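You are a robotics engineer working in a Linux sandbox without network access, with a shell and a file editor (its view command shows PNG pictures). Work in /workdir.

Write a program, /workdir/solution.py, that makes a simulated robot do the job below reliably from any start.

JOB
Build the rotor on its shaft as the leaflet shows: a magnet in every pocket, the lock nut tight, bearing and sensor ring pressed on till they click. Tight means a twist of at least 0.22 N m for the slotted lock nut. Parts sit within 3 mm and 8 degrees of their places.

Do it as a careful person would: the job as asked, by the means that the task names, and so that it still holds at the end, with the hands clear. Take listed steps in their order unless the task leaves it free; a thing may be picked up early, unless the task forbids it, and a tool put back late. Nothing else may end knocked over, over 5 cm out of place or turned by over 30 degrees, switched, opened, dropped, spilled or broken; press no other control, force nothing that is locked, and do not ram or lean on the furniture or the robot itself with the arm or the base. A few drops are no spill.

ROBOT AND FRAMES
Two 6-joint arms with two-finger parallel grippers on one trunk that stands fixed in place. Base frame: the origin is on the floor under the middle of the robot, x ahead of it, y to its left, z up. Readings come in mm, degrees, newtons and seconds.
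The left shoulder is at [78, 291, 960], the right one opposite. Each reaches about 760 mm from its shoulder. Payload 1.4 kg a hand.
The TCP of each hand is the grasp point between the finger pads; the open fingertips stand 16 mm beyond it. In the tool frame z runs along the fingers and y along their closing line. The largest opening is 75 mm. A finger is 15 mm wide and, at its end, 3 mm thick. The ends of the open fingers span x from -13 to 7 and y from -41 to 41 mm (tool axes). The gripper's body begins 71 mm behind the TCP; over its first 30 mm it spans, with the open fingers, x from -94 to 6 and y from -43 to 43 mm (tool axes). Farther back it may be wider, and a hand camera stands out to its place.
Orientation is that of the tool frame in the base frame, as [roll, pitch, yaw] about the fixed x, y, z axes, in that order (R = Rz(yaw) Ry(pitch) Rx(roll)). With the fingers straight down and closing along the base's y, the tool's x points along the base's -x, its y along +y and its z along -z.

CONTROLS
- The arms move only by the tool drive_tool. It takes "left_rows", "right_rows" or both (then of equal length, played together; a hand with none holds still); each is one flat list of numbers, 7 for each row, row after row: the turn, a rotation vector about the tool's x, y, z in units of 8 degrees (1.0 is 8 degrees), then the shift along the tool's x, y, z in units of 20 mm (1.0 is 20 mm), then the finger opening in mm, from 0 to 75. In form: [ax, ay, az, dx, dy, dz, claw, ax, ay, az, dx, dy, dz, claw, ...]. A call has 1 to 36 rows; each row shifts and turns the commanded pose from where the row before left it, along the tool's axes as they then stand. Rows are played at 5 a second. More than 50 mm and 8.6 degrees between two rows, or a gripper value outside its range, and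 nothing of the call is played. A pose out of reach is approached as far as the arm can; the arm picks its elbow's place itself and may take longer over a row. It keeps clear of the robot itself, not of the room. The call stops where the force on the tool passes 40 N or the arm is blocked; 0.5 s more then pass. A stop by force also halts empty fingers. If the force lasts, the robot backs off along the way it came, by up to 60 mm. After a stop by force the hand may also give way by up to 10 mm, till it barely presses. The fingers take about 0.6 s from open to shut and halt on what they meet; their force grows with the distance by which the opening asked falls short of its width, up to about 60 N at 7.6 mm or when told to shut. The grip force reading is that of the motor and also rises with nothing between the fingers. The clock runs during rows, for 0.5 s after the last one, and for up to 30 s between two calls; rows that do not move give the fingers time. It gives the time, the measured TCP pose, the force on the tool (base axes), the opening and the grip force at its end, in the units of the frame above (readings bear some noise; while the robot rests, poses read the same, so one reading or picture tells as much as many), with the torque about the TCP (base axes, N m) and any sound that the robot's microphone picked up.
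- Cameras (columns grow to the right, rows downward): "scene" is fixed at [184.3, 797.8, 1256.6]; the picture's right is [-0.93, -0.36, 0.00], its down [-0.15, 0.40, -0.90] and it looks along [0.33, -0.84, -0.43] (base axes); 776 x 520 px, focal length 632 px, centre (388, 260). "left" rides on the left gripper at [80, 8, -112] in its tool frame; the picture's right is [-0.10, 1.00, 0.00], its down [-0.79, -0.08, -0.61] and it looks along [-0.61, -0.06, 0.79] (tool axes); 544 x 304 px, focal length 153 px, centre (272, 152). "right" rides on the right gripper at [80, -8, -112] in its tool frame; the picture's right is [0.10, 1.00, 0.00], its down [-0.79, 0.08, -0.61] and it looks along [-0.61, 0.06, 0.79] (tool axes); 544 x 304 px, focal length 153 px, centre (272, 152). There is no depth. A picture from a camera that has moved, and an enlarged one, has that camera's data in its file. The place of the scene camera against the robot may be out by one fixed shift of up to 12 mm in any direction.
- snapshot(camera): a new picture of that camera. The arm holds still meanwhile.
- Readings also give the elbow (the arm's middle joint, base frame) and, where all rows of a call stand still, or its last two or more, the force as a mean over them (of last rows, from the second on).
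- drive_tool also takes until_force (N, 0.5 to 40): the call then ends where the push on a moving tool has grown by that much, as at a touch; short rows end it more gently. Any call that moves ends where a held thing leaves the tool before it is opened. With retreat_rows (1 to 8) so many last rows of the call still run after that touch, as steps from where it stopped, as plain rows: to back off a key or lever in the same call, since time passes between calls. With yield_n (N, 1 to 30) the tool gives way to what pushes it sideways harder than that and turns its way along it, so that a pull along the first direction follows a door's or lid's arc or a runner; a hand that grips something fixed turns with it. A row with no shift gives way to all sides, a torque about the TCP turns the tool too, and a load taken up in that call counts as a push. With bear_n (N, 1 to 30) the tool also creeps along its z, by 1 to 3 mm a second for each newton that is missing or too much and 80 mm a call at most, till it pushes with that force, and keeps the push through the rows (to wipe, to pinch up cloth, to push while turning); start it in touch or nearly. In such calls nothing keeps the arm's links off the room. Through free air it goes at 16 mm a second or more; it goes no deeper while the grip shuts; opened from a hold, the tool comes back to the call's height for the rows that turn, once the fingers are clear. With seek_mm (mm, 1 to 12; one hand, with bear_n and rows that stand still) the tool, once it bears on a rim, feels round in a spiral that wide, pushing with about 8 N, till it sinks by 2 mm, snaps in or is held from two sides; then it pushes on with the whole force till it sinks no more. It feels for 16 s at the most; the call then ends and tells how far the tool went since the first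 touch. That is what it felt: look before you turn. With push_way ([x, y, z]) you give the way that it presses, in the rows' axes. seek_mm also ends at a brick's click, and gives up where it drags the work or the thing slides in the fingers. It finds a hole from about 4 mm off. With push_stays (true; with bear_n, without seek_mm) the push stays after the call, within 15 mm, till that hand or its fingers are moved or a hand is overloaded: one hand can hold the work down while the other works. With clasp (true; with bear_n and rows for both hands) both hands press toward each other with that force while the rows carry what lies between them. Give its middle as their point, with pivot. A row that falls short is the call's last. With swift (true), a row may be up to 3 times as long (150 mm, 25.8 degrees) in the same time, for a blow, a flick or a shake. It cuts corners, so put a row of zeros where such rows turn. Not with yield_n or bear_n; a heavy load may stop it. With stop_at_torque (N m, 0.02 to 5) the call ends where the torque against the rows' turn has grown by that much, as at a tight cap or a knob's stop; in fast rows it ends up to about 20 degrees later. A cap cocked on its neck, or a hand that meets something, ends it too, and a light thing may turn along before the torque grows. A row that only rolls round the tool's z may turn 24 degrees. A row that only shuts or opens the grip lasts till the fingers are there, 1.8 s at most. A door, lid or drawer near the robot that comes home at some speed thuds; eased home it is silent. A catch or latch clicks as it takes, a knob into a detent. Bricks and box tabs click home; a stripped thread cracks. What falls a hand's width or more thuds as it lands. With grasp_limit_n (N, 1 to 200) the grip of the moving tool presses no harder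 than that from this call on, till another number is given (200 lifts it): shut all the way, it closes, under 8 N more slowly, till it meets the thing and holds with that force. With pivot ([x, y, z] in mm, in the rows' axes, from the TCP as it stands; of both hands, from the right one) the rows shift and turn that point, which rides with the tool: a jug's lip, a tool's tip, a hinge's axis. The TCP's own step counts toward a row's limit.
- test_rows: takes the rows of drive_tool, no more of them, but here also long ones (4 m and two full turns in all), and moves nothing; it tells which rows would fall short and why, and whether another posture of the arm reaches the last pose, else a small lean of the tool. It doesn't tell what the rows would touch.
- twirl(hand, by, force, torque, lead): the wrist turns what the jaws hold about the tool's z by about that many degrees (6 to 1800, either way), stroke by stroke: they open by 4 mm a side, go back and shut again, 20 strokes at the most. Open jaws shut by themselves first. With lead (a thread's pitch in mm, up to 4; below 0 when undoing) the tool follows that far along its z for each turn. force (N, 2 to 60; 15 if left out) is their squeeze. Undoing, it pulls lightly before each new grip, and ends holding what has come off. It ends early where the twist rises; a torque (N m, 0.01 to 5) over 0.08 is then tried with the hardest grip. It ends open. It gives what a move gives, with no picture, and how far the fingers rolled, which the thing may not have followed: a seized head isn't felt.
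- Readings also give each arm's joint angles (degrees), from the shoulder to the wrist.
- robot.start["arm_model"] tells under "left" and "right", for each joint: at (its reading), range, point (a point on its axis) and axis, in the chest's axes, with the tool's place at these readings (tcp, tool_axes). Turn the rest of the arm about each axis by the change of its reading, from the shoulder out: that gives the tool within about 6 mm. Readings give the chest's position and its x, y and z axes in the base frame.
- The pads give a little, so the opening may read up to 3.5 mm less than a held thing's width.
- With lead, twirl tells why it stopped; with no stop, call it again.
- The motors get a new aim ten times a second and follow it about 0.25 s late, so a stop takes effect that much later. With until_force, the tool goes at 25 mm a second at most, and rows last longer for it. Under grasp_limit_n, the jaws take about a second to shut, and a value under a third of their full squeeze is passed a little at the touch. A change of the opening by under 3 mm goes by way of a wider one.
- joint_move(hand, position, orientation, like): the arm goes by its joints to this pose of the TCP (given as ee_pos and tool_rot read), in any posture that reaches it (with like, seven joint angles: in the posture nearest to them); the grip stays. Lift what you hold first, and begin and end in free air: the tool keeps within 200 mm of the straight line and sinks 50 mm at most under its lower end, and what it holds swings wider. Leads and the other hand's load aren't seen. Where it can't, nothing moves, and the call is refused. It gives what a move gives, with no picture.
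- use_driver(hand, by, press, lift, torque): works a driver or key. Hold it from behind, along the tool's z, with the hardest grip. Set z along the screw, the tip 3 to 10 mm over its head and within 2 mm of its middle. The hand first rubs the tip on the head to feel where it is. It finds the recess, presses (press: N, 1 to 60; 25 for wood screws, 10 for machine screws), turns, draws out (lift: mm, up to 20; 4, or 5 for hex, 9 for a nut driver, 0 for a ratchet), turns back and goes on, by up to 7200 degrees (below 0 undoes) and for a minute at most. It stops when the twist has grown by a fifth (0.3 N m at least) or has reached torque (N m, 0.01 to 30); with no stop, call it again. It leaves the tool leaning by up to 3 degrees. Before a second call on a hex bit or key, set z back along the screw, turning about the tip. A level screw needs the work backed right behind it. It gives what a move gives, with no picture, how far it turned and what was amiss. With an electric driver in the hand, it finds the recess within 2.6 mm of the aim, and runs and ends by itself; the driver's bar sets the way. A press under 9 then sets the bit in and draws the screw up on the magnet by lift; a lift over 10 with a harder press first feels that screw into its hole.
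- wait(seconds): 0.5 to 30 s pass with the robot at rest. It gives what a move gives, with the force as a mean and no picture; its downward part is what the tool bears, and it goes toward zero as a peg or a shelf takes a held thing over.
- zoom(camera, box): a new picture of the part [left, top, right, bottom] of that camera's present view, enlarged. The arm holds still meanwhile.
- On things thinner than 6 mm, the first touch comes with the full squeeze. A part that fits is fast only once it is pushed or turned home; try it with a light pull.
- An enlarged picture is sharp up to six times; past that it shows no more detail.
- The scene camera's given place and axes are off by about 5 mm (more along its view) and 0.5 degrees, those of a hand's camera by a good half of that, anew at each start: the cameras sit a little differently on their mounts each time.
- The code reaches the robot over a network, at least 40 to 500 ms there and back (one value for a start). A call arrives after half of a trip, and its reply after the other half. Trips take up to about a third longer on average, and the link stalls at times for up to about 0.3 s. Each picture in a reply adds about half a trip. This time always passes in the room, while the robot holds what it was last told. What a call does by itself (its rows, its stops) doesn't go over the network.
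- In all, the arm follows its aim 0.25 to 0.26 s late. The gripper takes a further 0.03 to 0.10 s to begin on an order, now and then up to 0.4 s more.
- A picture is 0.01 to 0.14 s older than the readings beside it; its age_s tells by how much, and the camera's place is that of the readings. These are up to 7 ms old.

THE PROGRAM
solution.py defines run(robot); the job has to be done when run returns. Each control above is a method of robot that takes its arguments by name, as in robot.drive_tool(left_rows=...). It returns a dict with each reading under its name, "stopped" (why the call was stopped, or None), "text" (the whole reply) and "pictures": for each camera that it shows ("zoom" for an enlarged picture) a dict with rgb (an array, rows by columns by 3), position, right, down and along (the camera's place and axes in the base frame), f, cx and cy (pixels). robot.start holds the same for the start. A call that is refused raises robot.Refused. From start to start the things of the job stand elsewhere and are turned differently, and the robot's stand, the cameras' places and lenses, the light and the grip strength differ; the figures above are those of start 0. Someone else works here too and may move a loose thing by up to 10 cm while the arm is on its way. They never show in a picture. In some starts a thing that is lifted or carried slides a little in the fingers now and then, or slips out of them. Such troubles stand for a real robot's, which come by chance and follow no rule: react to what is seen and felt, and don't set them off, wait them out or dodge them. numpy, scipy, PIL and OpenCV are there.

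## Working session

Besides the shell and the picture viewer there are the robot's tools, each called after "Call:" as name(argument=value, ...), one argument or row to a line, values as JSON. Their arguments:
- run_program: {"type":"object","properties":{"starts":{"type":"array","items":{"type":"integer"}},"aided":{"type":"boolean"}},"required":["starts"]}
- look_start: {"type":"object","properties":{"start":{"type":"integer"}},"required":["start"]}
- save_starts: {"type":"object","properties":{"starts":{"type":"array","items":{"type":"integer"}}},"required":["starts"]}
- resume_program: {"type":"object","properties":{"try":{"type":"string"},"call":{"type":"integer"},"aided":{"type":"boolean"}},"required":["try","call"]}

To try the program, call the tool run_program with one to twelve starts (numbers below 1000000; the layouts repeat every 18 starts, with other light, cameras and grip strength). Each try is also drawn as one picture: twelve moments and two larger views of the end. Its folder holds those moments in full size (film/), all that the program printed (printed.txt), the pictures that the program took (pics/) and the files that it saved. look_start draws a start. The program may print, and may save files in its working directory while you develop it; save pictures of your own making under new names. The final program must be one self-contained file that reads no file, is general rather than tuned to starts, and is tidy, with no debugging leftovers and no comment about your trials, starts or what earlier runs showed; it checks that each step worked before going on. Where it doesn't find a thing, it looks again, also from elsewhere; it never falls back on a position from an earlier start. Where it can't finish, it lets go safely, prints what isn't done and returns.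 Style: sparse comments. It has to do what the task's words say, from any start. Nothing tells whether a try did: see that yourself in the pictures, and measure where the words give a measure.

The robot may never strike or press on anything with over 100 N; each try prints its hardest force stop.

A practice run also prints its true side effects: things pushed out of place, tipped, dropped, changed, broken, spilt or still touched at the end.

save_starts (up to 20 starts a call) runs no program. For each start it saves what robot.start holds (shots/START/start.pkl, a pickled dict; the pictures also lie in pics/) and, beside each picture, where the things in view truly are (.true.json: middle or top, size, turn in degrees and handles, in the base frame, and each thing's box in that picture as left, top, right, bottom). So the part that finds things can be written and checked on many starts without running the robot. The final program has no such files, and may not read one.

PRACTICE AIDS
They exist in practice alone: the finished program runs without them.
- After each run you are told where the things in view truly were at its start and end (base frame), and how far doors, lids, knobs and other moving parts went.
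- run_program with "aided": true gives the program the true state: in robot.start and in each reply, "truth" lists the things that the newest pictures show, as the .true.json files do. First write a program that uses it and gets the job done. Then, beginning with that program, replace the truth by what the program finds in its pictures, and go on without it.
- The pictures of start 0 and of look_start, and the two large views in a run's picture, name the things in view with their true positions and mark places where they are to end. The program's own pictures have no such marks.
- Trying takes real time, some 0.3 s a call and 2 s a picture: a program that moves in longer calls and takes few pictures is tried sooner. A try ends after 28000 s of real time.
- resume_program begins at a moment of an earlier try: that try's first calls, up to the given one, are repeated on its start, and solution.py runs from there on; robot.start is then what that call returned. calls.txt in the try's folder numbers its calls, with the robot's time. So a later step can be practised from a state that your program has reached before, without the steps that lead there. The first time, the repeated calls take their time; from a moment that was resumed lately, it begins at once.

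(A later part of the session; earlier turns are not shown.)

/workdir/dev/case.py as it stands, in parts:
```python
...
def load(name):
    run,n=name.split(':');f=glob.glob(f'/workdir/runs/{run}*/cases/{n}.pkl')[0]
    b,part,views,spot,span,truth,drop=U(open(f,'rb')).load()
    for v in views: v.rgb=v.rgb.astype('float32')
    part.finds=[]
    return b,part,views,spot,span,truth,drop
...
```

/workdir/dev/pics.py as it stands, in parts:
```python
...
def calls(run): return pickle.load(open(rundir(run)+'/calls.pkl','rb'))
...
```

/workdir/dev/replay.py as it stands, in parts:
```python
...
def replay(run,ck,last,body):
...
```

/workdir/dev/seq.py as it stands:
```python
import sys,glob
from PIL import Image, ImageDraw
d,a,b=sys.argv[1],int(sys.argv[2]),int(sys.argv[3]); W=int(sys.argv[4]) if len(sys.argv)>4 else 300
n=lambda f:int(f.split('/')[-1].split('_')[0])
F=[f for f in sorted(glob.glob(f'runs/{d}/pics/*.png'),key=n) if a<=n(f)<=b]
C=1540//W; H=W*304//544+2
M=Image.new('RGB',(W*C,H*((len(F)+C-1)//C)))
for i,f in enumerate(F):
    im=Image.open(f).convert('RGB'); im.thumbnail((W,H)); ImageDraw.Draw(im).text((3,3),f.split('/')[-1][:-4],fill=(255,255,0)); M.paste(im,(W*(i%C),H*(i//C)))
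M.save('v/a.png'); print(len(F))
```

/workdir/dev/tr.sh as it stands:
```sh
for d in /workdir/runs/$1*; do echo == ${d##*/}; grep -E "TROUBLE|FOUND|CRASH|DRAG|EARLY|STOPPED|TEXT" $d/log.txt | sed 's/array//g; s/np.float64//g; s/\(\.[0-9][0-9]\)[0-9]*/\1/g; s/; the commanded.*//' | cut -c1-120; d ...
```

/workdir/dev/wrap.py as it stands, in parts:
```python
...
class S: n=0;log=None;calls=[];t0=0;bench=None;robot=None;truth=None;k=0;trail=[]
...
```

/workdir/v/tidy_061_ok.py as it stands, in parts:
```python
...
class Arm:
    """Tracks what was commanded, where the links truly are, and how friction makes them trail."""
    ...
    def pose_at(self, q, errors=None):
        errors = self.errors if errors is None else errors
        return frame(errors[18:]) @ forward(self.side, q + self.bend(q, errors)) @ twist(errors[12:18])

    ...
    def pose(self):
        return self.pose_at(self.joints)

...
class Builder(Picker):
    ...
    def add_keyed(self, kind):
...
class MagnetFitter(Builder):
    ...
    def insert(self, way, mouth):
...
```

View /workdir/v/a.png

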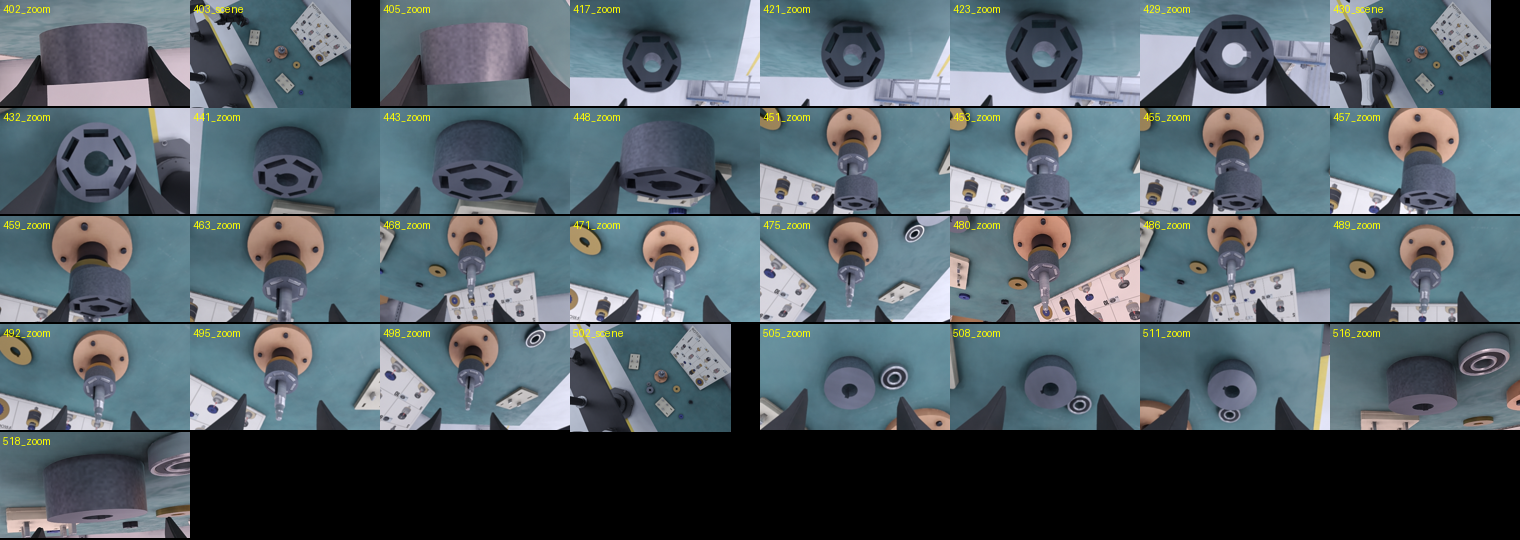

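View /workdir/v/layers061.png

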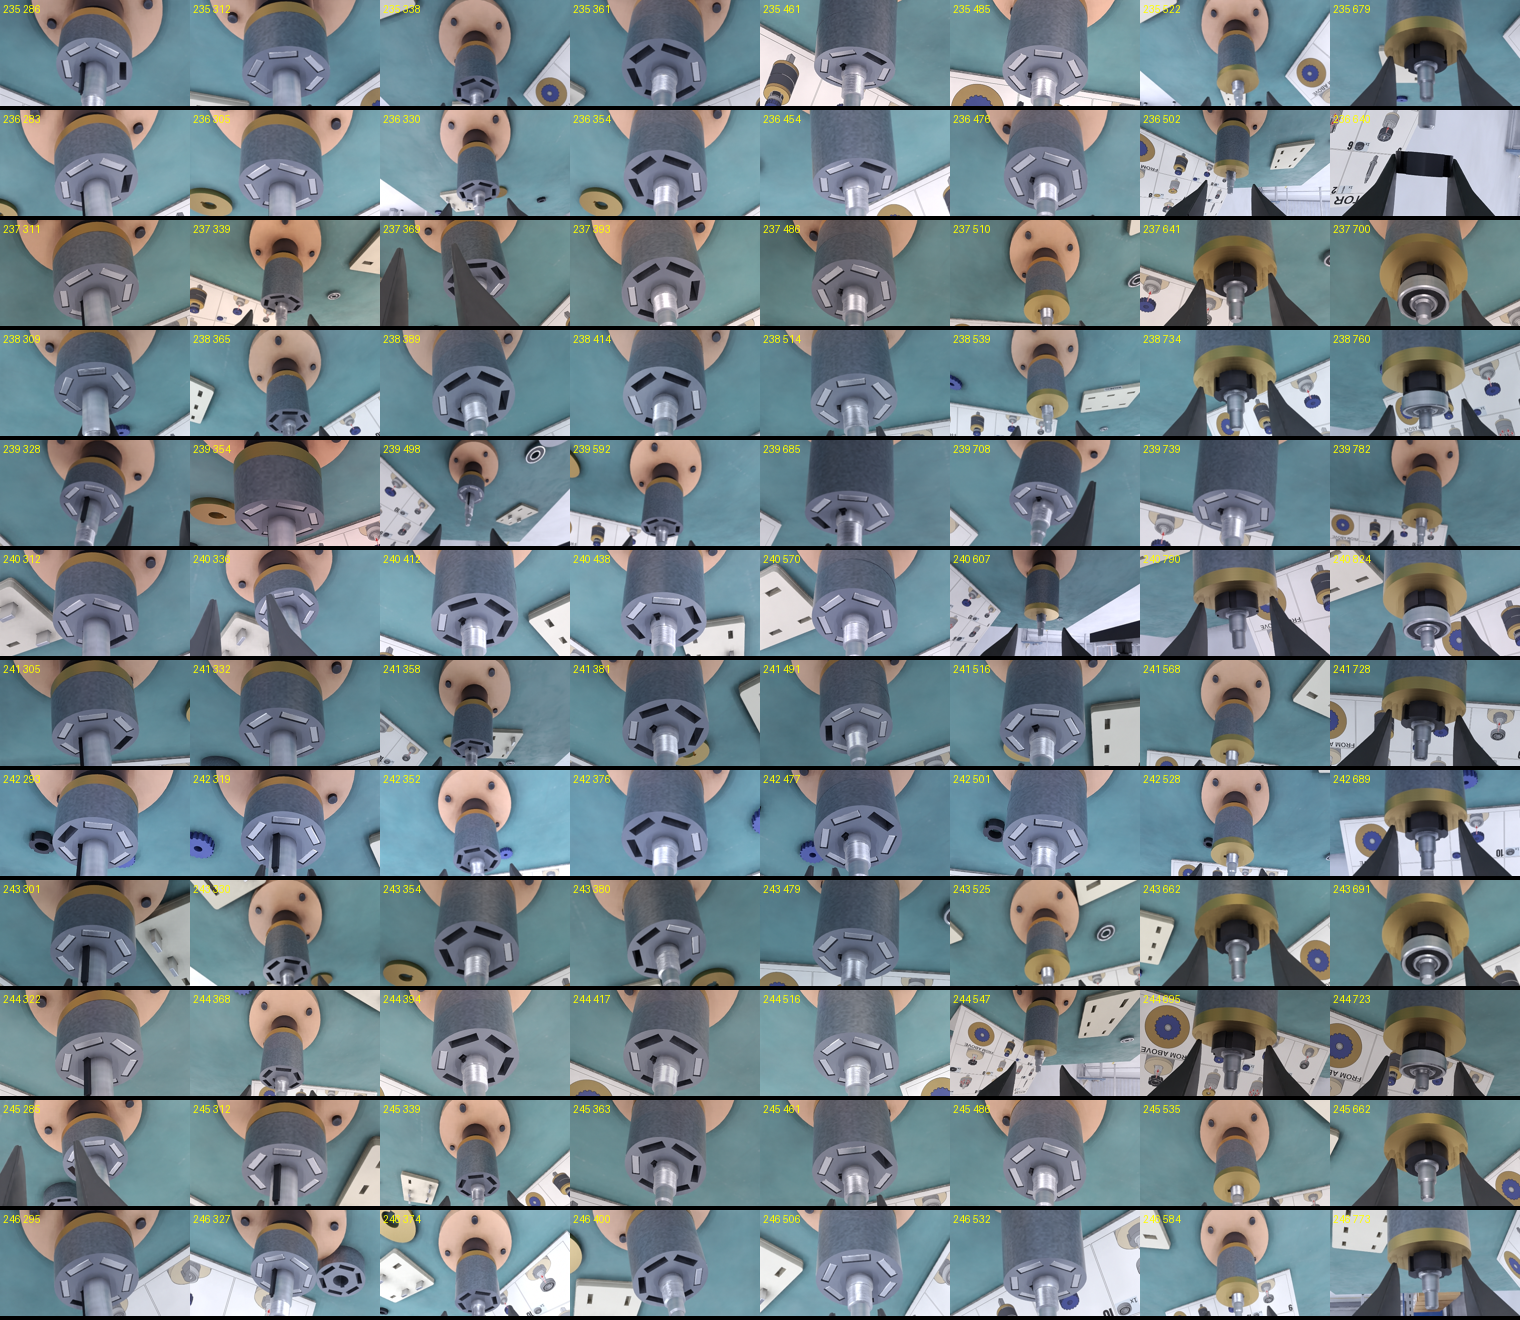

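```bash
cd /workdir; python3 dev/seq.py 060_start234 1 1 >/dev/null 2>&1; python3 dev/seq.py 061_start239 443 463 500; sed -n 1,125p src/h_build.py; sed -n '395,412p' runs/061_start239/calls.txt | tr '\n' ';'; sed -n '412,425p' runs/061_start239/calls.txt | tr '\n' ';'
```

```text
8
# ---------------------------------------------------------------- discs and stacks

COLLAR = 51.0
KEY_TOP = 113.0
LEDGES = [SHAFT_TOP, 142.0, 131.0, 116.0, KEY_TOP]
SLACK = {"disc": 3.0, "stack": 3.0, "nut": 2.5, "bearing": 1.3, "ring": 0.7}
# pushes on a part that rests on a ledge: their length, and their angle to the way in which the axis seems to lie
NUDGES = [(2.5, 0), (4.5, 0), (7, 0), (4, 180), (7, 180), (5, 90), (5, 270)]


class Builder(Picker):

    def built(self):
        return [p for p in self.parts if p.built]

    def top_stack(self):
        return max(self.all("stack", True), key=lambda p: p.pose[2, 3])

    def top(self):
        """Height above the table at which the next part will sit."""
        return COLLAR + sum(p.shape.height for p in self.built() if p.kind in ("disc", "stack"))

    def drop(self, way):
        """How far above its seat a part must be let go for the hand to clear the shaft's end."""
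        room = 72 / math.cos(math.radians(way.lean)) + way.grip.height - 3
        return max(0.0, SHAFT_TOP - self.top() - room)

    def ways_onto_shaft(self, kind):
        seat = self.fixture.pose @ frame((0, 0, self.top()))
        ways = self.ways(kind, seat, self.obstacles(*self.built()), SHAFT_TOP + 16 - self.top())
        return charged(ways, lambda way: (min(0, way.lean - 25) / 20) ** 2 + (self.drop(way) / 17) ** 2)

    def see_shaft(self, arm, part=None):
        """The fixture's pose as this hand sees it now; a held part is measured in the same picture."""
        shape, top = FIXTURE, self.top()
        points = circle(48, 14, step=20)[:, :3]
        capped = top > KEY_TOP and not (part and part.kind == "disc")
        if capped:
            body = Cylinder(29, COLLAR, top)
            shape = Shape([FIXTURE.fixed, circle(29, top, step=2), circle(29, top - 8, step=2)],
                          FIXTURE.solids + [body], FIXTURE.round_solids + [body])
            points = np.vstack([circle(29, top - 14, step=15)[:, :3], [0, 0, SHAFT_TOP]])
        points = apply(self.fixture.pose, points)
        if arm.held:
            arm.held.pose = arm.pose @ arm.grip
        if arm.held or part:
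            points = np.vstack([points, (arm.held or part).outer_points()])
        view = self.look(arm.side, padded(points, 5))
        if arm.held:
            self.check_hold(arm, view, 6)
        covered = [p for p in self.built() if capped and p.kind in ("disc", "stack", "magnet")]
        fit = locate(view, shape, self.fixture.pose, [3, 3, 2, 0.3, 0.3, 0.5], 6, None, self.blockers(self.fixture, *covered))
        return (fit.pose if fit.score > 0.5 else self.fixture.pose), view

    def measure(self, arm, part):
        """How high a part that was let go sits on the shaft, and the fixture's pose as seen with it."""
        F, view = self.see_shaft(arm, part)
        prior, sigma = F @ inv(self.fixture.pose) @ part.pose, [0.5, 0.5, 4, 0.4, 0.4, 5]
        fit = locate(view, part.shape, prior, sigma, 4, turns(90, 6) if part.kind == "nut" else None, self.blockers(part), 6)
        if fit.score < 0.45:
            return None, F
        part.pose = self.fixture.pose @ inv(F) @ fit.pose
        return (inv(F) @ fit.pose)[2, 3], F

    def thread_on(self, arm, until):
        """Works the held part down over the shaft's steps, to below this height; gives the fixture's pose for it."""
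        kind, foot = arm.held.kind, arm.grip[:3, 3]
        turn = upright(0, 0, 0, 0 if kind in GRIP_ANGLES else yaw_of(inv(self.fixture.pose) @ arm.pose @ arm.grip))
        twists, nudges = itertools.cycle([-5, 5, -10, 10]), {z: itertools.cycle(NUDGES) for z in LEDGES}
        for k in range(24):
            F = self.see_shaft(arm)[0] @ turn
            at = inv(F) @ arm.held.pose
            height, off = at[2, 3], at[:3, 3] * [1, 1, 0]
            note("at", untwist(at))
            if height < until:
                return F @ upright(0, 0, 0, yaw_of(at))
            if height > SHAFT_TOP - 1 and k > (3 if norm(off) > 9 else 8):
                break
            ledge = min(LEDGES, key=lambda z: abs(height - z))
            resting = abs(height - ledge) < 1.0
            if height > SHAFT_TOP + 1 and k < 4 and (norm(off) > SLACK[kind] or tilt_of(at) > 2):
                self.steer(arm, F @ frame((0, 0, SHAFT_TOP + 4)) @ inv(arm.grip), foot, SLACK[kind] / 2)
            elif resting and height < KEY_TOP + 1:
                arm.move(F @ upright(0, 0, KEY_TOP - 7, next(twists)) @ inv(arm.grip), 2)
            elif resting:
                length, angle = next(nudges[ledge])
                push = F[:3, :3] @ rot_z(angle) @ (-off * (1 + length / max(norm(off), 0.3)) - 6 * UP)
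                arm.follow([arm.joints + arm.step_for(foot, push)], 1.5, learn=False)
            elif kind == "ring":
                arm.lower(foot, height - until + 3)
            else:
                below = max(until - 4, next(z for z in (137, 123, 106) if z < height - 3))
                arm.move(F @ frame((0, 0, below)) @ inv(arm.grip), 5, learn=False)
        raise Trouble(f"a {kind} does not go down the shaft")

    def add_keyed(self, kind):
        ways_in = self.ways_onto_shaft(kind)
        plans = {p: paired(self.ways_out(p), ways_in) for p in self.all(kind)}
        part = min(plans, key=lambda p: plans[p].cost if plans[p] else math.inf)
        way = self.fetch(part, ways_in)
        arm, seat = way.arm, self.top()
        self.travel(arm, arm.solve(self.fixture.pose @ frame((0, 0, SHAFT_TOP + 16)) @ inv(arm.grip)))
        F = self.thread_on(arm, max(KEY_TOP - 4, seat + 1))
        arm.move(F @ frame((0, 0, seat + self.drop(way))) @ inv(arm.grip), 8, learn=False)
        self.let_go(arm, 75)
        part.pose, part.built = self.fixture.pose @ frame((0, 0, seat)), True
        arm.rise(25)
        height, _ = self.measure(arm, part)
        note("SEAT", seat, height)
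        if height is None or height > seat + 1.8:
            part.built = False
            part.lose()
            raise Trouble(f"a {kind} is not seen on its seat")
        part.pose = self.fixture.pose @ frame((0, 0, seat))


395 918.4 s drive_tool;396 918.8 s zoom;397 921.4 s drive_tool;398 923.2 s drive_tool;399 924.9 s drive_tool;400 927.3 s drive_tool;401 927.7 s zoom;402 934.1 s drive_tool;403 934.6 s zoom;404 938.4 s drive_tool;405 938.9 s zoom;406 943.0 s drive_tool;407 943.5 s zoom;408 947.7 s drive_tool;409 948.2 s zoom;410 952.2 s drive_tool;411 952.6 s zoom;412 956.2 s drive_tool;412 956.2 s drive_tool;413 958.6 s drive_tool;414 960.8 s drive_tool;415 961.3 s zoom;416 963.3 s drive_tool;417 965.7 s drive_tool;418 969.9 s drive_tool;419 971.0 s joint_move;420 971.5 s zoom;421 975.3 s drive_tool;422 976.5 s joint_move;423 977.1 s zoom;424 981.0 s drive_tool;425 982.1 s joint_move;
```

View /workdir/v/a.png

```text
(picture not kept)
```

```bash
cd /workdir; grep -n "" runs/059_start215/log.txt | sed 's/array//g; s/np.float64//g; s/\(\.[0-9][0-9]\)[0-9]*/\1/g' | grep -B32 -A3 "not seen on its seat" | cut -c1-210
```

```text
10:[44] CAL [530.13 -50.04  -0.24] [ -0.04  -0.69  -0.68  -2.59   1.12   0.84 -12.02  -2.     1.43] [ 0.22 -0.98 -0.97  0.91 -1.62 -1.27  2.79  2.94 -0.21]
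11:[47] CAL [530.37 -49.96  -0.21] [ -0.01  -0.69  -0.68  -2.59   1.12   0.84 -11.99  -2.21   1.42] [ 0.2  -1.01 -1.08  1.1  -1.63 -1.23  3.02  3.29 -0.91]
12:[50] CAL [530.22 -50.04  -0.23] [ -0.04  -0.69  -0.68  -2.59   1.12   0.84 -11.98  -2.07   1.42] [ 0.22 -1.14 -1.06  1.02 -1.59 -1.25  3.09  2.96 -0.48]
13:[53] CAL [530.2  -49.94  -0.22] [ -0.03  -0.69  -0.68  -2.59   1.12   0.84 -12.07  -2.06   1.42] [ 0.19 -0.84 -0.59  0.69 -1.6  -1.19  2.48  3.09  1.28]
14:[57] TABLE [ 280. -694.] [856. 592.]
15:[87] STEP lower disc | real 266 sim 130
16:[87] CHECKPOINT  real 266
17:[87] PLAN disc 2.25 right 40 58.0 19.53 29.77 False
18:[99] width 56.9
19:[103] at [ -0.01  -2.62 164.69  -0.4   -0.2   -0.32]
20:[105] at [  0.87   0.23 136.68  -0.12  -0.1    0.35]
21:[107] at [  0.52  -0.35 122.52   0.07   0.46  -0.24]
22:[109] at [  0.01   0.79 105.99   0.09  -0.17   0.03]
23:[113] SEAT 51.0 51.02
24:[113] STEP lower stack | real 310 sim 183
25:[113] CHECKPOINT  real 310
26:[113] PLAN stack 2.12 right 30 58.0 101.85 -0.22 False
27:[116] TROUBLE a stack is not where it was | real 336 sim 194
28:[116] CHECKPOINT  real 337
29:[127] GUESS stack 0.11 (([452.61, -41.23, 783.89]), ([ 0.46, -0.58,  0.67]))
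30:[139] GUESS stack 0.84 (([ 319.11, -120.05,  754.25]), ([0., 0., 1.]))
31:[139] FOUND stack [ 319.1  -120.    754.25] [0. 0. 1.]
32:[139] STEP lower stack | real 424 sim 243
33:[139] CHECKPOINT  real 424
34:[139] PLAN stack 2.85 right 30 58.0 126.15 19.77 False
35:[147] width 57.4
36:[151] at [  8.43 -29.73 152.5   -6.46  -2.15   0.64]
37:[153] at [ 11.94 -28.54 145.35  -5.06  -2.4    0.93]
38:[155] at [ 14.74 -29.52 135.17  -6.05  -2.8   -0.24]
39:[157] at [ 15.27 -29.43 134.5   -5.6   -2.87   0.38]
40:[159] at [ 18.33 -32.98 105.65  -7.45  -4.23  -0.27]
41:[163] SEAT 59.0 None
42:[163] TROUBLE a stack is not seen on its seat | real 475 sim 301
43:[163] CHECKPOINT  real 475
44:[174] GUESS stack 0.20 (([532.42, -49.  , 777.18]), ([-0.05,  0.02,  1.  ]))
45:[185] GUESS stack 0.20 (([531.22, -57.27, 748.1 ]), ([0.07, 0.06, 1.  ]))
```

```bash
cd /workdir; sed -n '/# ---- getting about/,$p' src/f_job.py; grep -n "SHAFT_TOP =" src/*.py
```

```text
    # ---- getting about

    def obstacles(self, *but):
        clouds = [apply(p.pose, p.shape.cloud()) for p in self.standing() if p not in but]
        if self.leaflet is not None:
            rim = [LEAFLET_SLOPE * t + [0, s * LEAFLET_HALF, 0] for s in (-1, 1) for t in range(0, 306, 8)]
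            clouds.append(apply(self.leaflet, rim))
        return np.vstack(clouds) if clouds else np.zeros((0, 3))

    def floor(self, spot):
        """The height of whatever is uppermost at this spot."""
        cloud = self.obstacles()
        return cloud[norm(cloud[:, :2] - spot, axis=1) < 4.5, 2].max(initial=TABLE)

    def ground(self, p, *but):
        """The point under this one that lies on a thing or on the table."""
        P = p - np.outer(np.arange(0, p[2] - TABLE, 0.25), UP)
        gaps = [solid.distance(apply(inv(o.pose), P)) for o in self.standing() if o not in but for solid in o.shape.solids]
        return np.r_[p[:2], P[np.min(gaps, 0) < 0.125, 2].max(initial=TABLE)]

    def clearance(self, M, width, cloud, load=None):
        """Room between the hand at this pose and the things; the hand's body counts as 5 mm larger."""
        hand = HandShape(width)
        P = apply(inv(M), cloud)
        P = P[(abs(P - [0, 0, -85]) < [130, 90, 145]).all(1)]
        room = [25.0, room_to_stand(M)]
        if len(P):
            room += [hull.distance(P - shift).min() for hull, shift in hand.pieces]
            room += [hull.distance(P).min() - 5 for hull, _ in hand.body]
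        corners = apply(M, hand.corners())
        room.append(corners[-32:, 2].min() - TABLE - 2)
        if load is not None:
            carried = apply(M, load)
            corners = np.vstack([corners, carried])
            if len(P):
                room.append(norm(P[:, None] - load[None], axis=2).min() - 5)
        if self.leaflet is not None:
            room.append(Leaflet.face.distance(apply(inv(self.leaflet), corners)).min() - 3)
        return min(room)

    def park_joints(self, arm):
        return PARK + [35 if arm.side == "left" else -35, 0, 0, 0, 0, 0]

    def parked(self, arm):
        return abs(arm.joints - self.park_joints(arm)).max() < 6

    def park(self, arm):
        if not self.parked(arm):
            self.follow_route(arm, self.park_joints(arm))

    def travel(self, arm, goal, opening=None):
        """Takes the arm through free air to these joint angles, with the other one out of the way."""
        if margin(goal) < -2:
            raise Trouble("a pose is out of reach")
        for other in self.arms.values():
            if other is not arm:
                self.park(other)
        self.follow_route(arm, goal, opening)

    def route(self, arm, goal, opening):
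        """The lowest path of joint angles that keeps clear of things, or else the one that comes nearest to it."""
        def drawn_in(q):
            return np.r_[q[0], PARK[1:4], q[4:]]

        start, lifted, cloud = arm.joints, arm.lifted, self.obstacles()
        load = apply(arm.grip, arm.held.shape.cloud()[::23]) if arm.held else None
        widths = arm.width, arm.width if opening is None else opening

        def room(q, share):
            M = arm.pose_at(q)
            rooms = [self.clearance(M, width, cloud, load) for width in {widths[int(share > k)] for k in (0.25, 0.75)}]
            return min(*rooms, M[2, 3] - TABLE - 35)

        heights = (830, 900), (830, 930), (860, 860), (860, 950), (905, 905), (950, 950), (1010, 1010)
        routes = [[goal]] + [[lifted(start, a), lifted(goal, b), goal] for a, b in heights if arm.held or a == b]
        routes += [[lifted(start, z), drawn_in(start), drawn_in(goal), lifted(goal, z), goal] for z in (950, 0)]
        ends, best = (room(start, 0), room(goal, 1)), None
        for route in routes:
            path = [q for a, b in itertools.pairwise([start] + route)
                    for q in np.linspace(a, b, int(abs((b - a) * [1, 1, 0.7, 0.5, 0.4, 0.3]).max() / 1.5) + 2)[1:]]
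            places = np.array([forward(arm.side, q)[:3, 3] for q in [start] + path])
            gone = np.cumsum(norm(np.diff(places, axis=0), axis=1))
            wanted = np.minimum(20, np.minimum(ends[0] + 0.15 * gone, ends[1] + 0.15 * (gone[-1] - gone))) - 2
            spare = min(room(q, share) - w for q, share, w in zip(path, gone / (gone[-1] + 1e-6), wanted))
            if best is None or spare > best[0]:
                best = spare, path
            if spare >= 0:
                break
        return best[1]

    def follow_route(self, arm, goal, opening=None):
        try:
            arm.follow(self.route(arm, goal, opening), opening=opening)
        except Stopped:
            arm.jump(arm.lifted(arm.q, 960))
            arm.settle()
            raise
        if not arm.held:
            arm.renew(arm.aim)


src/b_shapes.py:188:SHAFT_TOP = 154.0
```

```bash
cd /workdir; sed -n 1,265p src/e_arm.py
```

```text
# ---------------------------------------------------------------- one arm

PLAY = np.array([0.18, 0.0, 0.0, 0.06, 0.16, 0.18])
FRICTION_LAG = np.array([0.35, 1.25, 1.1, 0.9, 0.8, 0.85])
STIFFNESS = np.array([1.4, 1.4, 1.4, 0.175, 0.175, 0.175])  # N m per degree
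USUAL_SAG = np.array([0.0, 0.0, 0.2, 0.4, 0.35, 0.0])  # degrees per N m
PARK = np.array([0.0, -12.0, 100.0, 75.0, 0.0, 0.0])
FINGERS_DOWN = np.array([0.0, 10.0, 85.0, 85.0, 0.0, 0.0])
# An arm's errors: joint offsets, joint sag, a twist of the tool, a shift of the base.
ERROR_SPREAD = np.r_[0.5, 1, 1, 3, 3, 4, [0.15] * 6, [0.7] * 3, [0.25] * 3, [30] * 3]


def jacobian(side, q, point):
    """Shift (mm) and turn (degrees) of a point on the tool, in base axes, for one degree of each joint."""
    shoulder, elbow, knuckle, wrist, M = links(side, q)
    swing = rot_z(q[0])
    axes = np.array([UP, swing[:, 1], swing[:, 1], swing[:, 1],
                     swing @ rot_y(q[1] + q[2] + q[3] - 180)[:, 0], -M[:3, 2]])
    pivots = np.array([SHOULDER[side], shoulder, elbow, knuckle, wrist, wrist])
    return np.vstack([np.radians(np.cross(axes, apply(M, point) - pivots)).T, axes.T])


def yielding(side, q, force, point=(0, 0, 0)):
    """How far the joints give way to a force on the tool."""
    return np.degrees(jacobian(side, q, point)[:3].T @ force) / 1000 / STIFFNESS


def own_weight(side, q):
    """Rough joint torques (N m) from the arm's own weight."""
    shoulder, elbow, knuckle, wrist, M = links(side, q)
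    out, across = rot_z(q[0])[:, 0], rot_z(q[0])[:, 1]
    hand = apply(M, [-40, 0, -100])
    masses = [((shoulder + elbow) / 2, 1.0), ((elbow + knuckle) / 2, 1.0), ((knuckle + wrist) / 2, 0.5), (hand, 0.8)]
    pitch = [sum(m * (c - p) @ out for c, m in masses[i:]) for i, p in enumerate((shoulder, elbow, knuckle))]
    roll = -0.8 * ((hand - wrist) @ across) * math.cos(math.radians(q[1] + q[2] + q[3] - 180))
    return np.array([0, *pitch, roll, 0]) * 9.81e-3


class Arm:
    """Tracks what was commanded, where the links truly are, and how friction makes them trail."""

    def __init__(self, robot, side):
        self.robot, self.side = robot, side
        self.errors = np.zeros(len(ERROR_SPREAD))
        self.mount = MOUNT[side]
        self.lag = {1: FRICTION_LAG.copy(), -1: FRICTION_LAG.copy()}
        self.play, self.way = np.zeros(6), np.ones(6)
        self.opening, self.weight = 75.0, 0.0
        self.held, self.grip = None, None
        self.clicked = False
        self.q, self.other = None, None
        self.read(robot.start)
        self.aim = self.q.copy()

    def read(self, reply):
        R = Rotation.from_euler("xyz", reply[self.side + "_tool_rot"], degrees=True).as_matrix()
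        q = inverse(self.side, frame(reply[self.side + "_ee_pos"], R))
        if q is not None:
            if self.q is not None:
                self.play = np.clip(self.play + q - self.q, -PLAY, PLAY)
            self.q = q
        self.width = reply[self.side + "_gripper_width"]
        self.angles = [float(a) for a in reply[self.side + "_joint angles"]]
        self.torque = reply[self.side + "_ft_torque"][2]
        self.clicked |= any(word in str(reply.get("heard")) for word in ("snap", "click"))
        return reply

    @property
    def joints(self):
        return self.q - self.play

    def bend(self, q, errors):
        return errors[:6] + (USUAL_SAG + errors[6:12]) * own_weight(self.side, q)

    def pose_at(self, q, errors=None):
        errors = self.errors if errors is None else errors
        return frame(errors[18:]) @ forward(self.side, q + self.bend(q, errors)) @ twist(errors[12:18])

    @property
    def pose(self):
        return self.pose_at(self.joints)

    @property
    def facing(self):
        return headed(self.grip)

    def solve(self, M):
        true = inverse(self.side, frame(-self.errors[18:]) @ M @ inv(twist(self.errors[12:18])))
        if true is None:
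            return None
        return true - self.bend(true - self.bend(true, self.errors), self.errors)

    def lifted(self, q, z):
        """These joint angles with the shoulder raised till the tool is at least so high."""
        p = self.pose_at(q)[:3, 3] - SHOULDER[self.side]
        return q - [0, max(0.0, math.degrees((z - SHOULDER[self.side][2] - p[2]) / norm(p))), 0, 0, 0, 0]

    def hinges(self):
        return np.array(links(self.side, self.joints + self.bend(self.joints, self.errors))[:4]) + self.errors[18:]

    def blockers(self):
        """The hand and the links, as they hide things from another camera."""
        shapes = [(HandShape(self.width, 4), self.pose)]
        for a, b in itertools.pairwise(self.hinges()):
            R = Rotation.align_vectors([b - a], [UP])[0].as_matrix()
            shapes.append((Cylinder(48, -35, norm(b - a) + 35), frame(a, R)))
        return shapes

    def sag(self, q):
        return yielding(self.side, q, -UP * self.weight)

    def rows(self, a, b):
        step = untwist(inv(forward(self.side, a)) @ forward(self.side, b))
        if norm(step[:3]) < 49 and norm(step[3:]) < 8.5:
            return [[*(step[3:] / 8), *(step[:3] / 20)]]
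        return self.rows(a, (a + b) / 2) + self.rows((a + b) / 2, b)

    def send(self, aims, openings=None, **options):
        """Commands these joint angles, one row each."""
        openings = [self.opening] * len(aims) if openings is None else openings
        aims = [self.aim, *np.clip(aims, Q_MIN - [0, 0, 2, 0, 0, 0], Q_MAX)]
        rows = [[*row, opening] for a, b, opening in zip(aims, aims[1:], openings) for row in self.rows(a, b)]
        for i in range(0, len(rows), 36):
            flat = [float(x) for row in rows[i:i + 36] for x in row]
            reply = self.read(self.robot.drive_tool(**{self.side + "_rows": flat}, **options))
            self.aim, self.opening = aims[-1], flat[-1]
            stopped = reply["stopped"] or "out of reach" in reply["text"]
            if stopped:
                self.other.read(reply)
                for arm in (self, self.other):
                    arm.aim = arm.q - arm.sag(arm.q)
            if self.held and (self.width < 0.8 or "left the tool" in reply["text"]):
                part = self.unload()
                part.lose()
                raise Trouble(f"a {part.kind} slipped out of the {self.side} hand")
            if stopped:
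                if self.weight > 1:
                    self.renew(self.rest())
                raise Stopped(f"the {self.side} arm was stopped")

    def unload(self):
        part, part.pose = self.held, self.pose @ self.grip
        self.held, self.weight = None, 0.0
        return part

    def drag(self, q):
        """The shoulder's friction grows with its load."""
        return np.array([1, 0.24 + 0.12 * (1 + self.weight / 12) * abs(own_weight(self.side, q)[1]), 1, 1, 1, 1])

    def rest(self):
        """The command under which friction holds the arm where it is, with no push."""
        return self.q + (self.lag[1] - self.lag[-1]) / 2 * self.drag(self.q) - self.sag(self.q)

    def lead(self, path, moving=True):
        """Commands that make the links follow a path of joint angles in spite of friction and play."""
        aims, last = [], self.joints
        slack = self.aim - self.q + self.sag(self.q)
        way, stirred = self.way.copy(), np.zeros(6, bool)
        for q in path:
            go = (abs(q - last) > 0.02) & moving
            way, last, stirred = np.where(go, np.sign(q - last), way), np.where(go, q, last), stirred | go
            lag = np.where(way > 0, self.lag[1], self.lag[-1]) * self.drag(q)
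            lag = np.where(abs(q - self.joints) < 0.5, np.maximum(lag, way * slack), lag)
            aims.append(np.where(stirred, q + way * (PLAY + lag) - self.sag(q), self.rest()))
        self.way = way
        return aims

    def follow(self, path, speed=40.0, moving=True, learn=True, ease=0.8, opening=None):
        """Moves through these joint angles, easing in and out; speed is in mm per row. A new opening is taken halfway."""
        path = np.vstack([self.joints, path])
        poses = [forward(self.side, q) for q in path]
        steps = [untwist(inv(a) @ b) for a, b in itertools.pairwise(poses)]
        marks = np.cumsum([0] + [max(norm(s[:3]) / speed, norm(s[3:]) / 7.5, 1e-6) for s in steps])
        n = math.ceil((1 + ease / 2) * marks[-1]) + 1
        t = np.arange(1, n + 1) / n
        t = ((1 - ease) * t + ease * t * t * (3 - 2 * t)) * marks[-1]
        before = self.q
        aims = self.lead(np.array([np.interp(t, marks, column) for column in path.T]).T, moving)
        openings = None if opening is None else [self.opening] * (n // 2 - 1) + [float(opening)] * (n - n // 2 + 3)
        self.send(aims + aims[-1:] * 2, openings)
        if learn:
            trail = (self.aim - self.q + self.sag(self.q)) * self.way / self.drag(self.q)
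            for j in np.flatnonzero((self.q - before) * self.way > 0.25):
                lag = self.lag[self.way[j]]
                lag[j] += 0.3 * np.clip(trail[j] - lag[j], -0.5, 0.5)

    def line(self, goal):
        """Joint angles along the straight way from here to this pose."""
        start = self.pose
        step = untwist(inv(start) @ goal)
        n = max(1, math.ceil(norm(step[:3]) / 6), math.ceil(norm(step[3:]) / 4))
        path = [self.solve(between(start, goal, k / n)) for k in range(1, n + 1)]
        if min(map(margin, path)) < 0:
            raise Trouble("a pose is out of reach")
        return path

    def move(self, goal, speed=15.0, learn=True):
        self.follow(self.line(goal), speed, learn=learn)

    def rise(self, by):
        """Goes straight up, or as nearly so as the arm can."""
        goal = raised(self.pose, by)
        try:
            path = self.line(goal)
        except Trouble:
            path = [self.joints - np.eye(6)[1] * self.drift(np.zeros(3))[1] * by]
        try:
            self.follow(path, 15)
        except Stopped:
            if (goal - self.pose)[2, 3] > by / 2:
                raise

    def step_for(self, point, shift, turn=0.0, moving=(1, 3, 4, 5)):
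        """The change of the joints that shifts a point on the tool; the elbow and the swing are left alone."""
        if norm(shift[:2]) > 16 or abs(shift[2]) > 22:
            raise Trouble(f"the {self.side} hand is far off its aim")
        J = jacobian(self.side, self.joints, point)
        weight = np.array([1, 1, 1 if 1 in moving else 0.1, 0.03, 0.03, 0.5])
        step = np.zeros(6)
        step[list(moving)] = np.linalg.lstsq(J[:, moving] * weight[:, None], np.r_[shift, 0, 0, turn] * weight, None)[0]
        return step

    def drift(self, point):
        """How a point on the tool moves as the shoulder alone lowers it by 1 mm."""
        way = np.cross(rot_z(self.q[0])[:, 1], apply(self.pose, point) - self.hinges()[0])
        return way / -way[2], math.degrees(1 / -way[2])

    def lower(self, point, by):
        shoulder = np.eye(6)[1]
        self.follow([self.joints + shoulder * self.drift(point)[1] * by], 3, shoulder > 0, learn=False)

    def trim(self, point, miss, turn=0.0):
        """A small correction of a point on the tool: by the wrist, and by the shoulder for the height."""
        step = self.step_for(point, miss, turn, (1, 3, 4, 5) if abs(miss[2]) > 1 else (3, 4, 5))
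        self.follow([self.joints + step], moving=abs(step) > [0, 0, 0, 0.025, 0.035, 0.15], learn=False)

    def press(self, point, force):
        """Bears straight down on a point with this force, then eases off."""
        push = yielding(self.side, self.q, -UP * force, point)
        with contextlib.suppress(Stopped):
            self.send([self.rest() + push * k for k in np.linspace(0.1, 1.2, 12).clip(max=1)])
        self.ease()

    def ease(self):
        self.send(np.linspace(self.aim, self.rest(), 5)[1:])

    def jump(self, q):
        """An absolute command. Rows add up with small errors; after this the command is known again."""
        M = forward(self.side, q)
        angles = Rotation.from_matrix(M[:3, :3]).as_euler("xyz", degrees=True)
        self.read(self.robot.joint_move(hand=self.side, position=M[:3, 3].tolist(), orientation=angles.tolist(), like=self.angles))
        self.aim = np.array(q, float)

    def renew(self, aim):
        with contextlib.suppress(self.robot.Refused):
            self.jump(aim)

    def settle(self):
        self.read(self.robot.wait(seconds=0.8))

    def fingers(self, opening, limit=None):
        options = {} if limit is None else {"grasp_limit_n": limit}
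        self.send([self.aim] * 3, [float(opening)] * 3, **options)
```

```bash
cd /workdir; cat dev/replay.py; ls runs/059_start215 | head -20; sed -n 143,153p runs/059_start215/calls.txt
```

```text
"""replay.py RUN ck last: reruns the job from a checkpoint against the recorded replies, with fits drawn into /workdir/v/rp"""
import sys;sys.path.insert(0,'/workdir/dev')
from wrap import *
import rotor as R,pics,shutil
from rotor import *
class Done(BaseException): pass
class Tape:
    Refused=type('Refused',(Exception,),{})
    def __init__(s,run,last):
        s.run,s.last=run,last;s.calls={c[0]:c for c in pickle.load(open(glob.glob(f'/workdir/runs/{run}*/calls.pkl')[0],'rb'))};s.start=None
    def __getattr__(s,name):
        if name.startswith('_'): raise AttributeError(name)
        def call(**k):
            if S.n>s.last: raise Done()
            if S.n not in s.calls: raise s.Refused()
            c=s.calls[S.n]
            if c[1]!=name: print('diverged at',S.n,name,c[1]);raise Done()
            r=dict(c[3])
            if r.get('pictures'): r['pictures']={a:dict(p,rgb=pics.raw(s.run,S.n)) for a,p in r['pictures'].items()}
            return r
        return call
def replay(run,ck,last,body):
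    shutil.rmtree('/workdir/v/rp',ignore_errors=True);os.makedirs('/workdir/v/rp');os.chdir('/workdir/v/rp')
    S.log=open('log.txt','w');S.robot=Proxy(Tape(run,last));S.calls=[]
    if not getattr(R,'dev_hooked',0): hook();R.dev_hooked=1
    b=restore(run,ck)
    for p in b.parts: p.__dict__.setdefault('sided',p.kind=='stack')
    try: body(b)
    except Done: pass
    except Trouble as t: log('TROUBLE',t)
    S.log.close();return b
def show(*ns,cols=3):
    import base;base.sheet([cv2.resize(cv2.imread(f'/workdir/v/rp/fit/{n}.jpg')[...,::-1],(544,304),interpolation=cv2.INTER_AREA) for n in ns],cols,'a')
calls.pkl
calls.txt
ck
film
film.png
log.txt
pics
printed.txt
solution.py
trail.pkl
143 266.6 s drive_tool
144 266.8 s zoom
145 268.8 s drive_tool
146 270.2 s drive_tool
147 271.7 s drive_tool
148 273.7 s drive_tool
149 273.8 s zoom
150 279.8 s drive_tool
151 279.9 s zoom
152 283.2 s drive_tool
153 283.3 s zoom
```

```bash
cd /workdir; cat > dev/t215.py <<'E'
import sys;sys.path.insert(0,'/workdir/dev')
from replay import *
np.set_printoptions(precision=1,suppress=True,linewidth=170)
old=R.Arm.follow
def follow(arm,path,*a,**k):
    if 147<=S.n<=151 and arm.held:
        print('FOLLOW at call',S.n,len(path),'weight',arm.weight)
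        for q in [arm.joints]+list(path)[::max(1,len(path)//14)]+[path[-1]]: print('  ',q,(arm.pose_at(q)@arm.grip)[:3,3]-[530,-50,740])
    old(arm,path,*a,**k)
    if 147<=S.n<=151 and arm.held: print('  end',arm.joints,(arm.pose@arm.grip)[:3,3]-[530,-50,740],'aim',arm.aim)
R.Arm.follow=follow
b=replay('059_start215',139,152,lambda b:b.add_keyed('stack'))
C={c[0]:c for c in pickle.load(open('/workdir/runs/059_start215/calls.pkl','rb'))}
for n in range(146,154):
    c=C[n]; print(n,c[1],{k:(len(v)//7 if 'rows' in k else v) for k,v in c[2].items()},c[3].get('right_contact_force'),c[3].get('stopped'),c[3].get('heard'))
E
python3 dev/t215.py 2>&1 | tail -50; cat v/rp/log.txt | cut -c1-200
```

```text
FOLLOW at call 147 6 weight 3.6
   [ 25.4  29.2 120.1  36.3  31.  103.3] [-209.9  -69.2    2.9]
   [ 25.4  28.3 119.8  37.5  31.  103.3] [-209.9  -69.2    8.8]
   [ 25.4  27.4 119.5  38.7  31.  103.3] [-209.9  -69.2   14.6]
   [ 25.4  26.5 119.1  39.9  31.  103.3] [-209.9  -69.2   20.4]
   [ 25.4  25.7 118.7  41.2  31.  103.3] [-209.9  -69.2   26.3]
   [ 25.4  24.8 118.3  42.4  31.  103.3] [-209.9  -69.2   32.1]
   [ 25.4  24.  117.9  43.6  31.  103.3] [-209.9  -69.2   37.9]
   [ 25.4  24.  117.9  43.6  31.  103.3] [-209.9  -69.2   37.9]
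  end [ 25.4  24.1 117.8  43.3  31.  103.3] [-208.1  -68.3   37.7] aim [ 25.4  21.7 116.2  44.8  32.  103.4]
FOLLOW at call 149 34 weight 3.6
   [ 25.4  24.1 117.8  43.3  31.  103.3] [-208.3  -67.8   36.9]
   [ 25.4  22.7 117.8  43.3  31.  103.3] [-204.5  -66.    44. ]
   [ 25.4  19.9 117.8  43.3  31.  103.3] [-197.3  -62.6   58.5]
   [ 25.4  17.1 117.8  43.3  31.  103.3] [-190.8  -59.4   73.4]
   [ 25.5  16.6 115.7  43.5  29.8  99.2] [-179.2  -58.6   83.1]
   [ 25.7  18.5 111.5  43.8  27.3  91.1] [-162.8  -59.3   88. ]
   [ 26.   20.3 107.2  44.1  24.8  83. ] [-147.1  -59.2   93.5]
   [ 26.2  22.1 103.   44.5  22.3  74.9] [-132.1  -58.2   99.5]
   [26.4 24.  98.8 44.8 19.9 66.8] [-117.8  -56.3  105.8]
   [26.6 25.8 94.6 45.2 17.4 58.6] [-104.   -53.5  112.4]
   [26.8 27.6 90.4 45.5 14.9 50.5] [-90.7 -49.6 119.1]
   [27.1 29.4 86.2 45.9 12.4 42.4] [-77.7 -44.8 125.9]
   [27.3 31.3 82.  46.2  9.9 34.3] [-65.  -39.1 132.9]
   [27.5 33.1 77.8 46.6  7.5 26.1] [-52.2 -32.5 139.9]
   [27.7 34.9 73.5 46.9  5.  18. ] [-39.5 -25.2 147.1]
   [27.9 36.8 69.3 47.3  2.5  9.9] [-26.5 -17.2 154.4]
   [28.2 38.6 65.1 47.6  0.   1.8] [-13.3  -8.7 162. ]
   [28.4 40.4 60.9 47.9 -2.5 -6.4] [  0.2   0.1 170. ]
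   [28.4 40.4 60.9 47.9 -2.5 -6.4] [  0.2   0.1 170. ]
  end [28.6 41.  61.9 53.1 -1.3 -6.4] [-27.6  -8.5 153.4] aim [28.8 41.  58.9 47.2 -3.3 -7.1]
FOLLOW at call 151 6 weight 3.6
   [28.6 41.  61.9 53.1 -1.3 -6.4] [-27.5  -8.5 153.3]
   [28.5 40.9 62.9 51.  -1.5 -6.4] [-22.5  -7.1 150.7]
   [28.5 40.9 63.8 49.  -1.7 -6.4] [-17.5  -5.7 148.1]
   [28.4 40.8 64.7 47.  -1.9 -6.3] [-12.6  -4.3 145.6]
   [28.4 40.8 65.6 44.9 -2.1 -6.3] [ -7.6  -2.9 143. ]
   [28.3 40.9 66.5 42.9 -2.3 -6.3] [ -2.6  -1.6 140.4]
   [28.3 40.9 67.4 40.9 -2.6 -6.2] [  2.3  -0.2 137.9]
   [28.3 40.9 67.4 40.9 -2.6 -6.2] [  2.3  -0.2 137.9]
146 drive_tool {'right_rows': 4} [-1.4, -0.2, 0.7] None None
147 drive_tool {'right_rows': 3, 'grasp_limit_n': 60} [-1.5, -0.6, 3.0] None None
148 drive_tool {'right_rows': 7} [-1.3, -0.3, -5.5] None None
149 zoom {'camera': 'right', 'box': [210.21312532084164, 93.17466001092657, 334.5536631451861, 162.65907820688378]} None None None
150 drive_tool {'right_rows': 25} [-8.9, -4.1, -6.2] None None
151 zoom {'camera': 'right', 'box': [156.9095810476273, 28.79553778565193, 387.3907268736365, 157.59382515900998]} None None None
152 drive_tool {'right_rows': 12} [-7.1, -2.2, 7.4] None None
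153 zoom {'camera': 'right', 'box': [159.56168347637873, 30.937580710385276, 386.19223058421227, 157.58406291770402]} None None None
[139] PLAN stack 2.8583175584829434 right 30 58.0 126.15436252391845 19.778096121426273 False
[140]   mv r dq [-7.5  5.9 -3.9  7.2 25.7 52. ] err [-0.  -0.2  0.1 -0.2 -0.2 -0. ] mm [ 1.2 -0.5  0.5]
[142]   fit stack 0.91 292 [-1.1 -0.3  0.6  0.1  0.  -0.1]
[143]   mv r dq [ 0.   4.4  2.8 -7.   0.2 -0.2] err [ 0.1 -0.   0.5 -0.7  0.1 -0.3] mm [-1.5 -0.1 -1.7]
[144]   fit stack 0.90 291 [ 1.7  0.5  1.   0.1 -0.4  0.2]
[145]   mv r dq [-0.   2.5 -0.2 -2.2 -0.1  0.3] err [ 0.  -0.2  0.  -0.   0.   0.1] mm [0.3 0.4 0.9]
[146]   mv r dq [ 0.   0.4  0.  -0.3 -0.1 -0.1] err [ 0.   0.   0.  -0.2  0.   0.1] mm [ 0.3  0.3 -0.3]
[147] width 57.4
[148]   mv r dq [-0.  -5.2 -2.2  7.4 -0.   0. ] err [ 0.   0.1 -0.1 -0.4  0.   0. ] mm [ 1.6  0.8 -0.2]
[149]   fit stack 0.92 278 [-0.   0.5 -0.8  0.2 -0.3 -0.4]
[150]   mv r dq [   3.    16.3  -56.9    4.7  -33.5 -109.7] err [ 0.2  0.6  1.   5.1  1.2 -0.1] mm [-24.3  -7.4 -16.2]
[151]   fit stack 0.90 278 [-0.1  0.2 -0.1  0.  -0.  -0. ]
[151]   fit fixture 0.90 190 [ 0.5  2.6  0.9  0.2 -0.1 -0. ]
[151] at [  8.4 -29.7 152.5  -6.5  -2.2   0.6]
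[152]   mv r dq [ -0.3  -0.    5.5 -12.2  -1.3   0.2] err [ 0.3 -1.5 -0.6  7.9  0.5  0.1] mm [-26.5 -10.    7. ]
```

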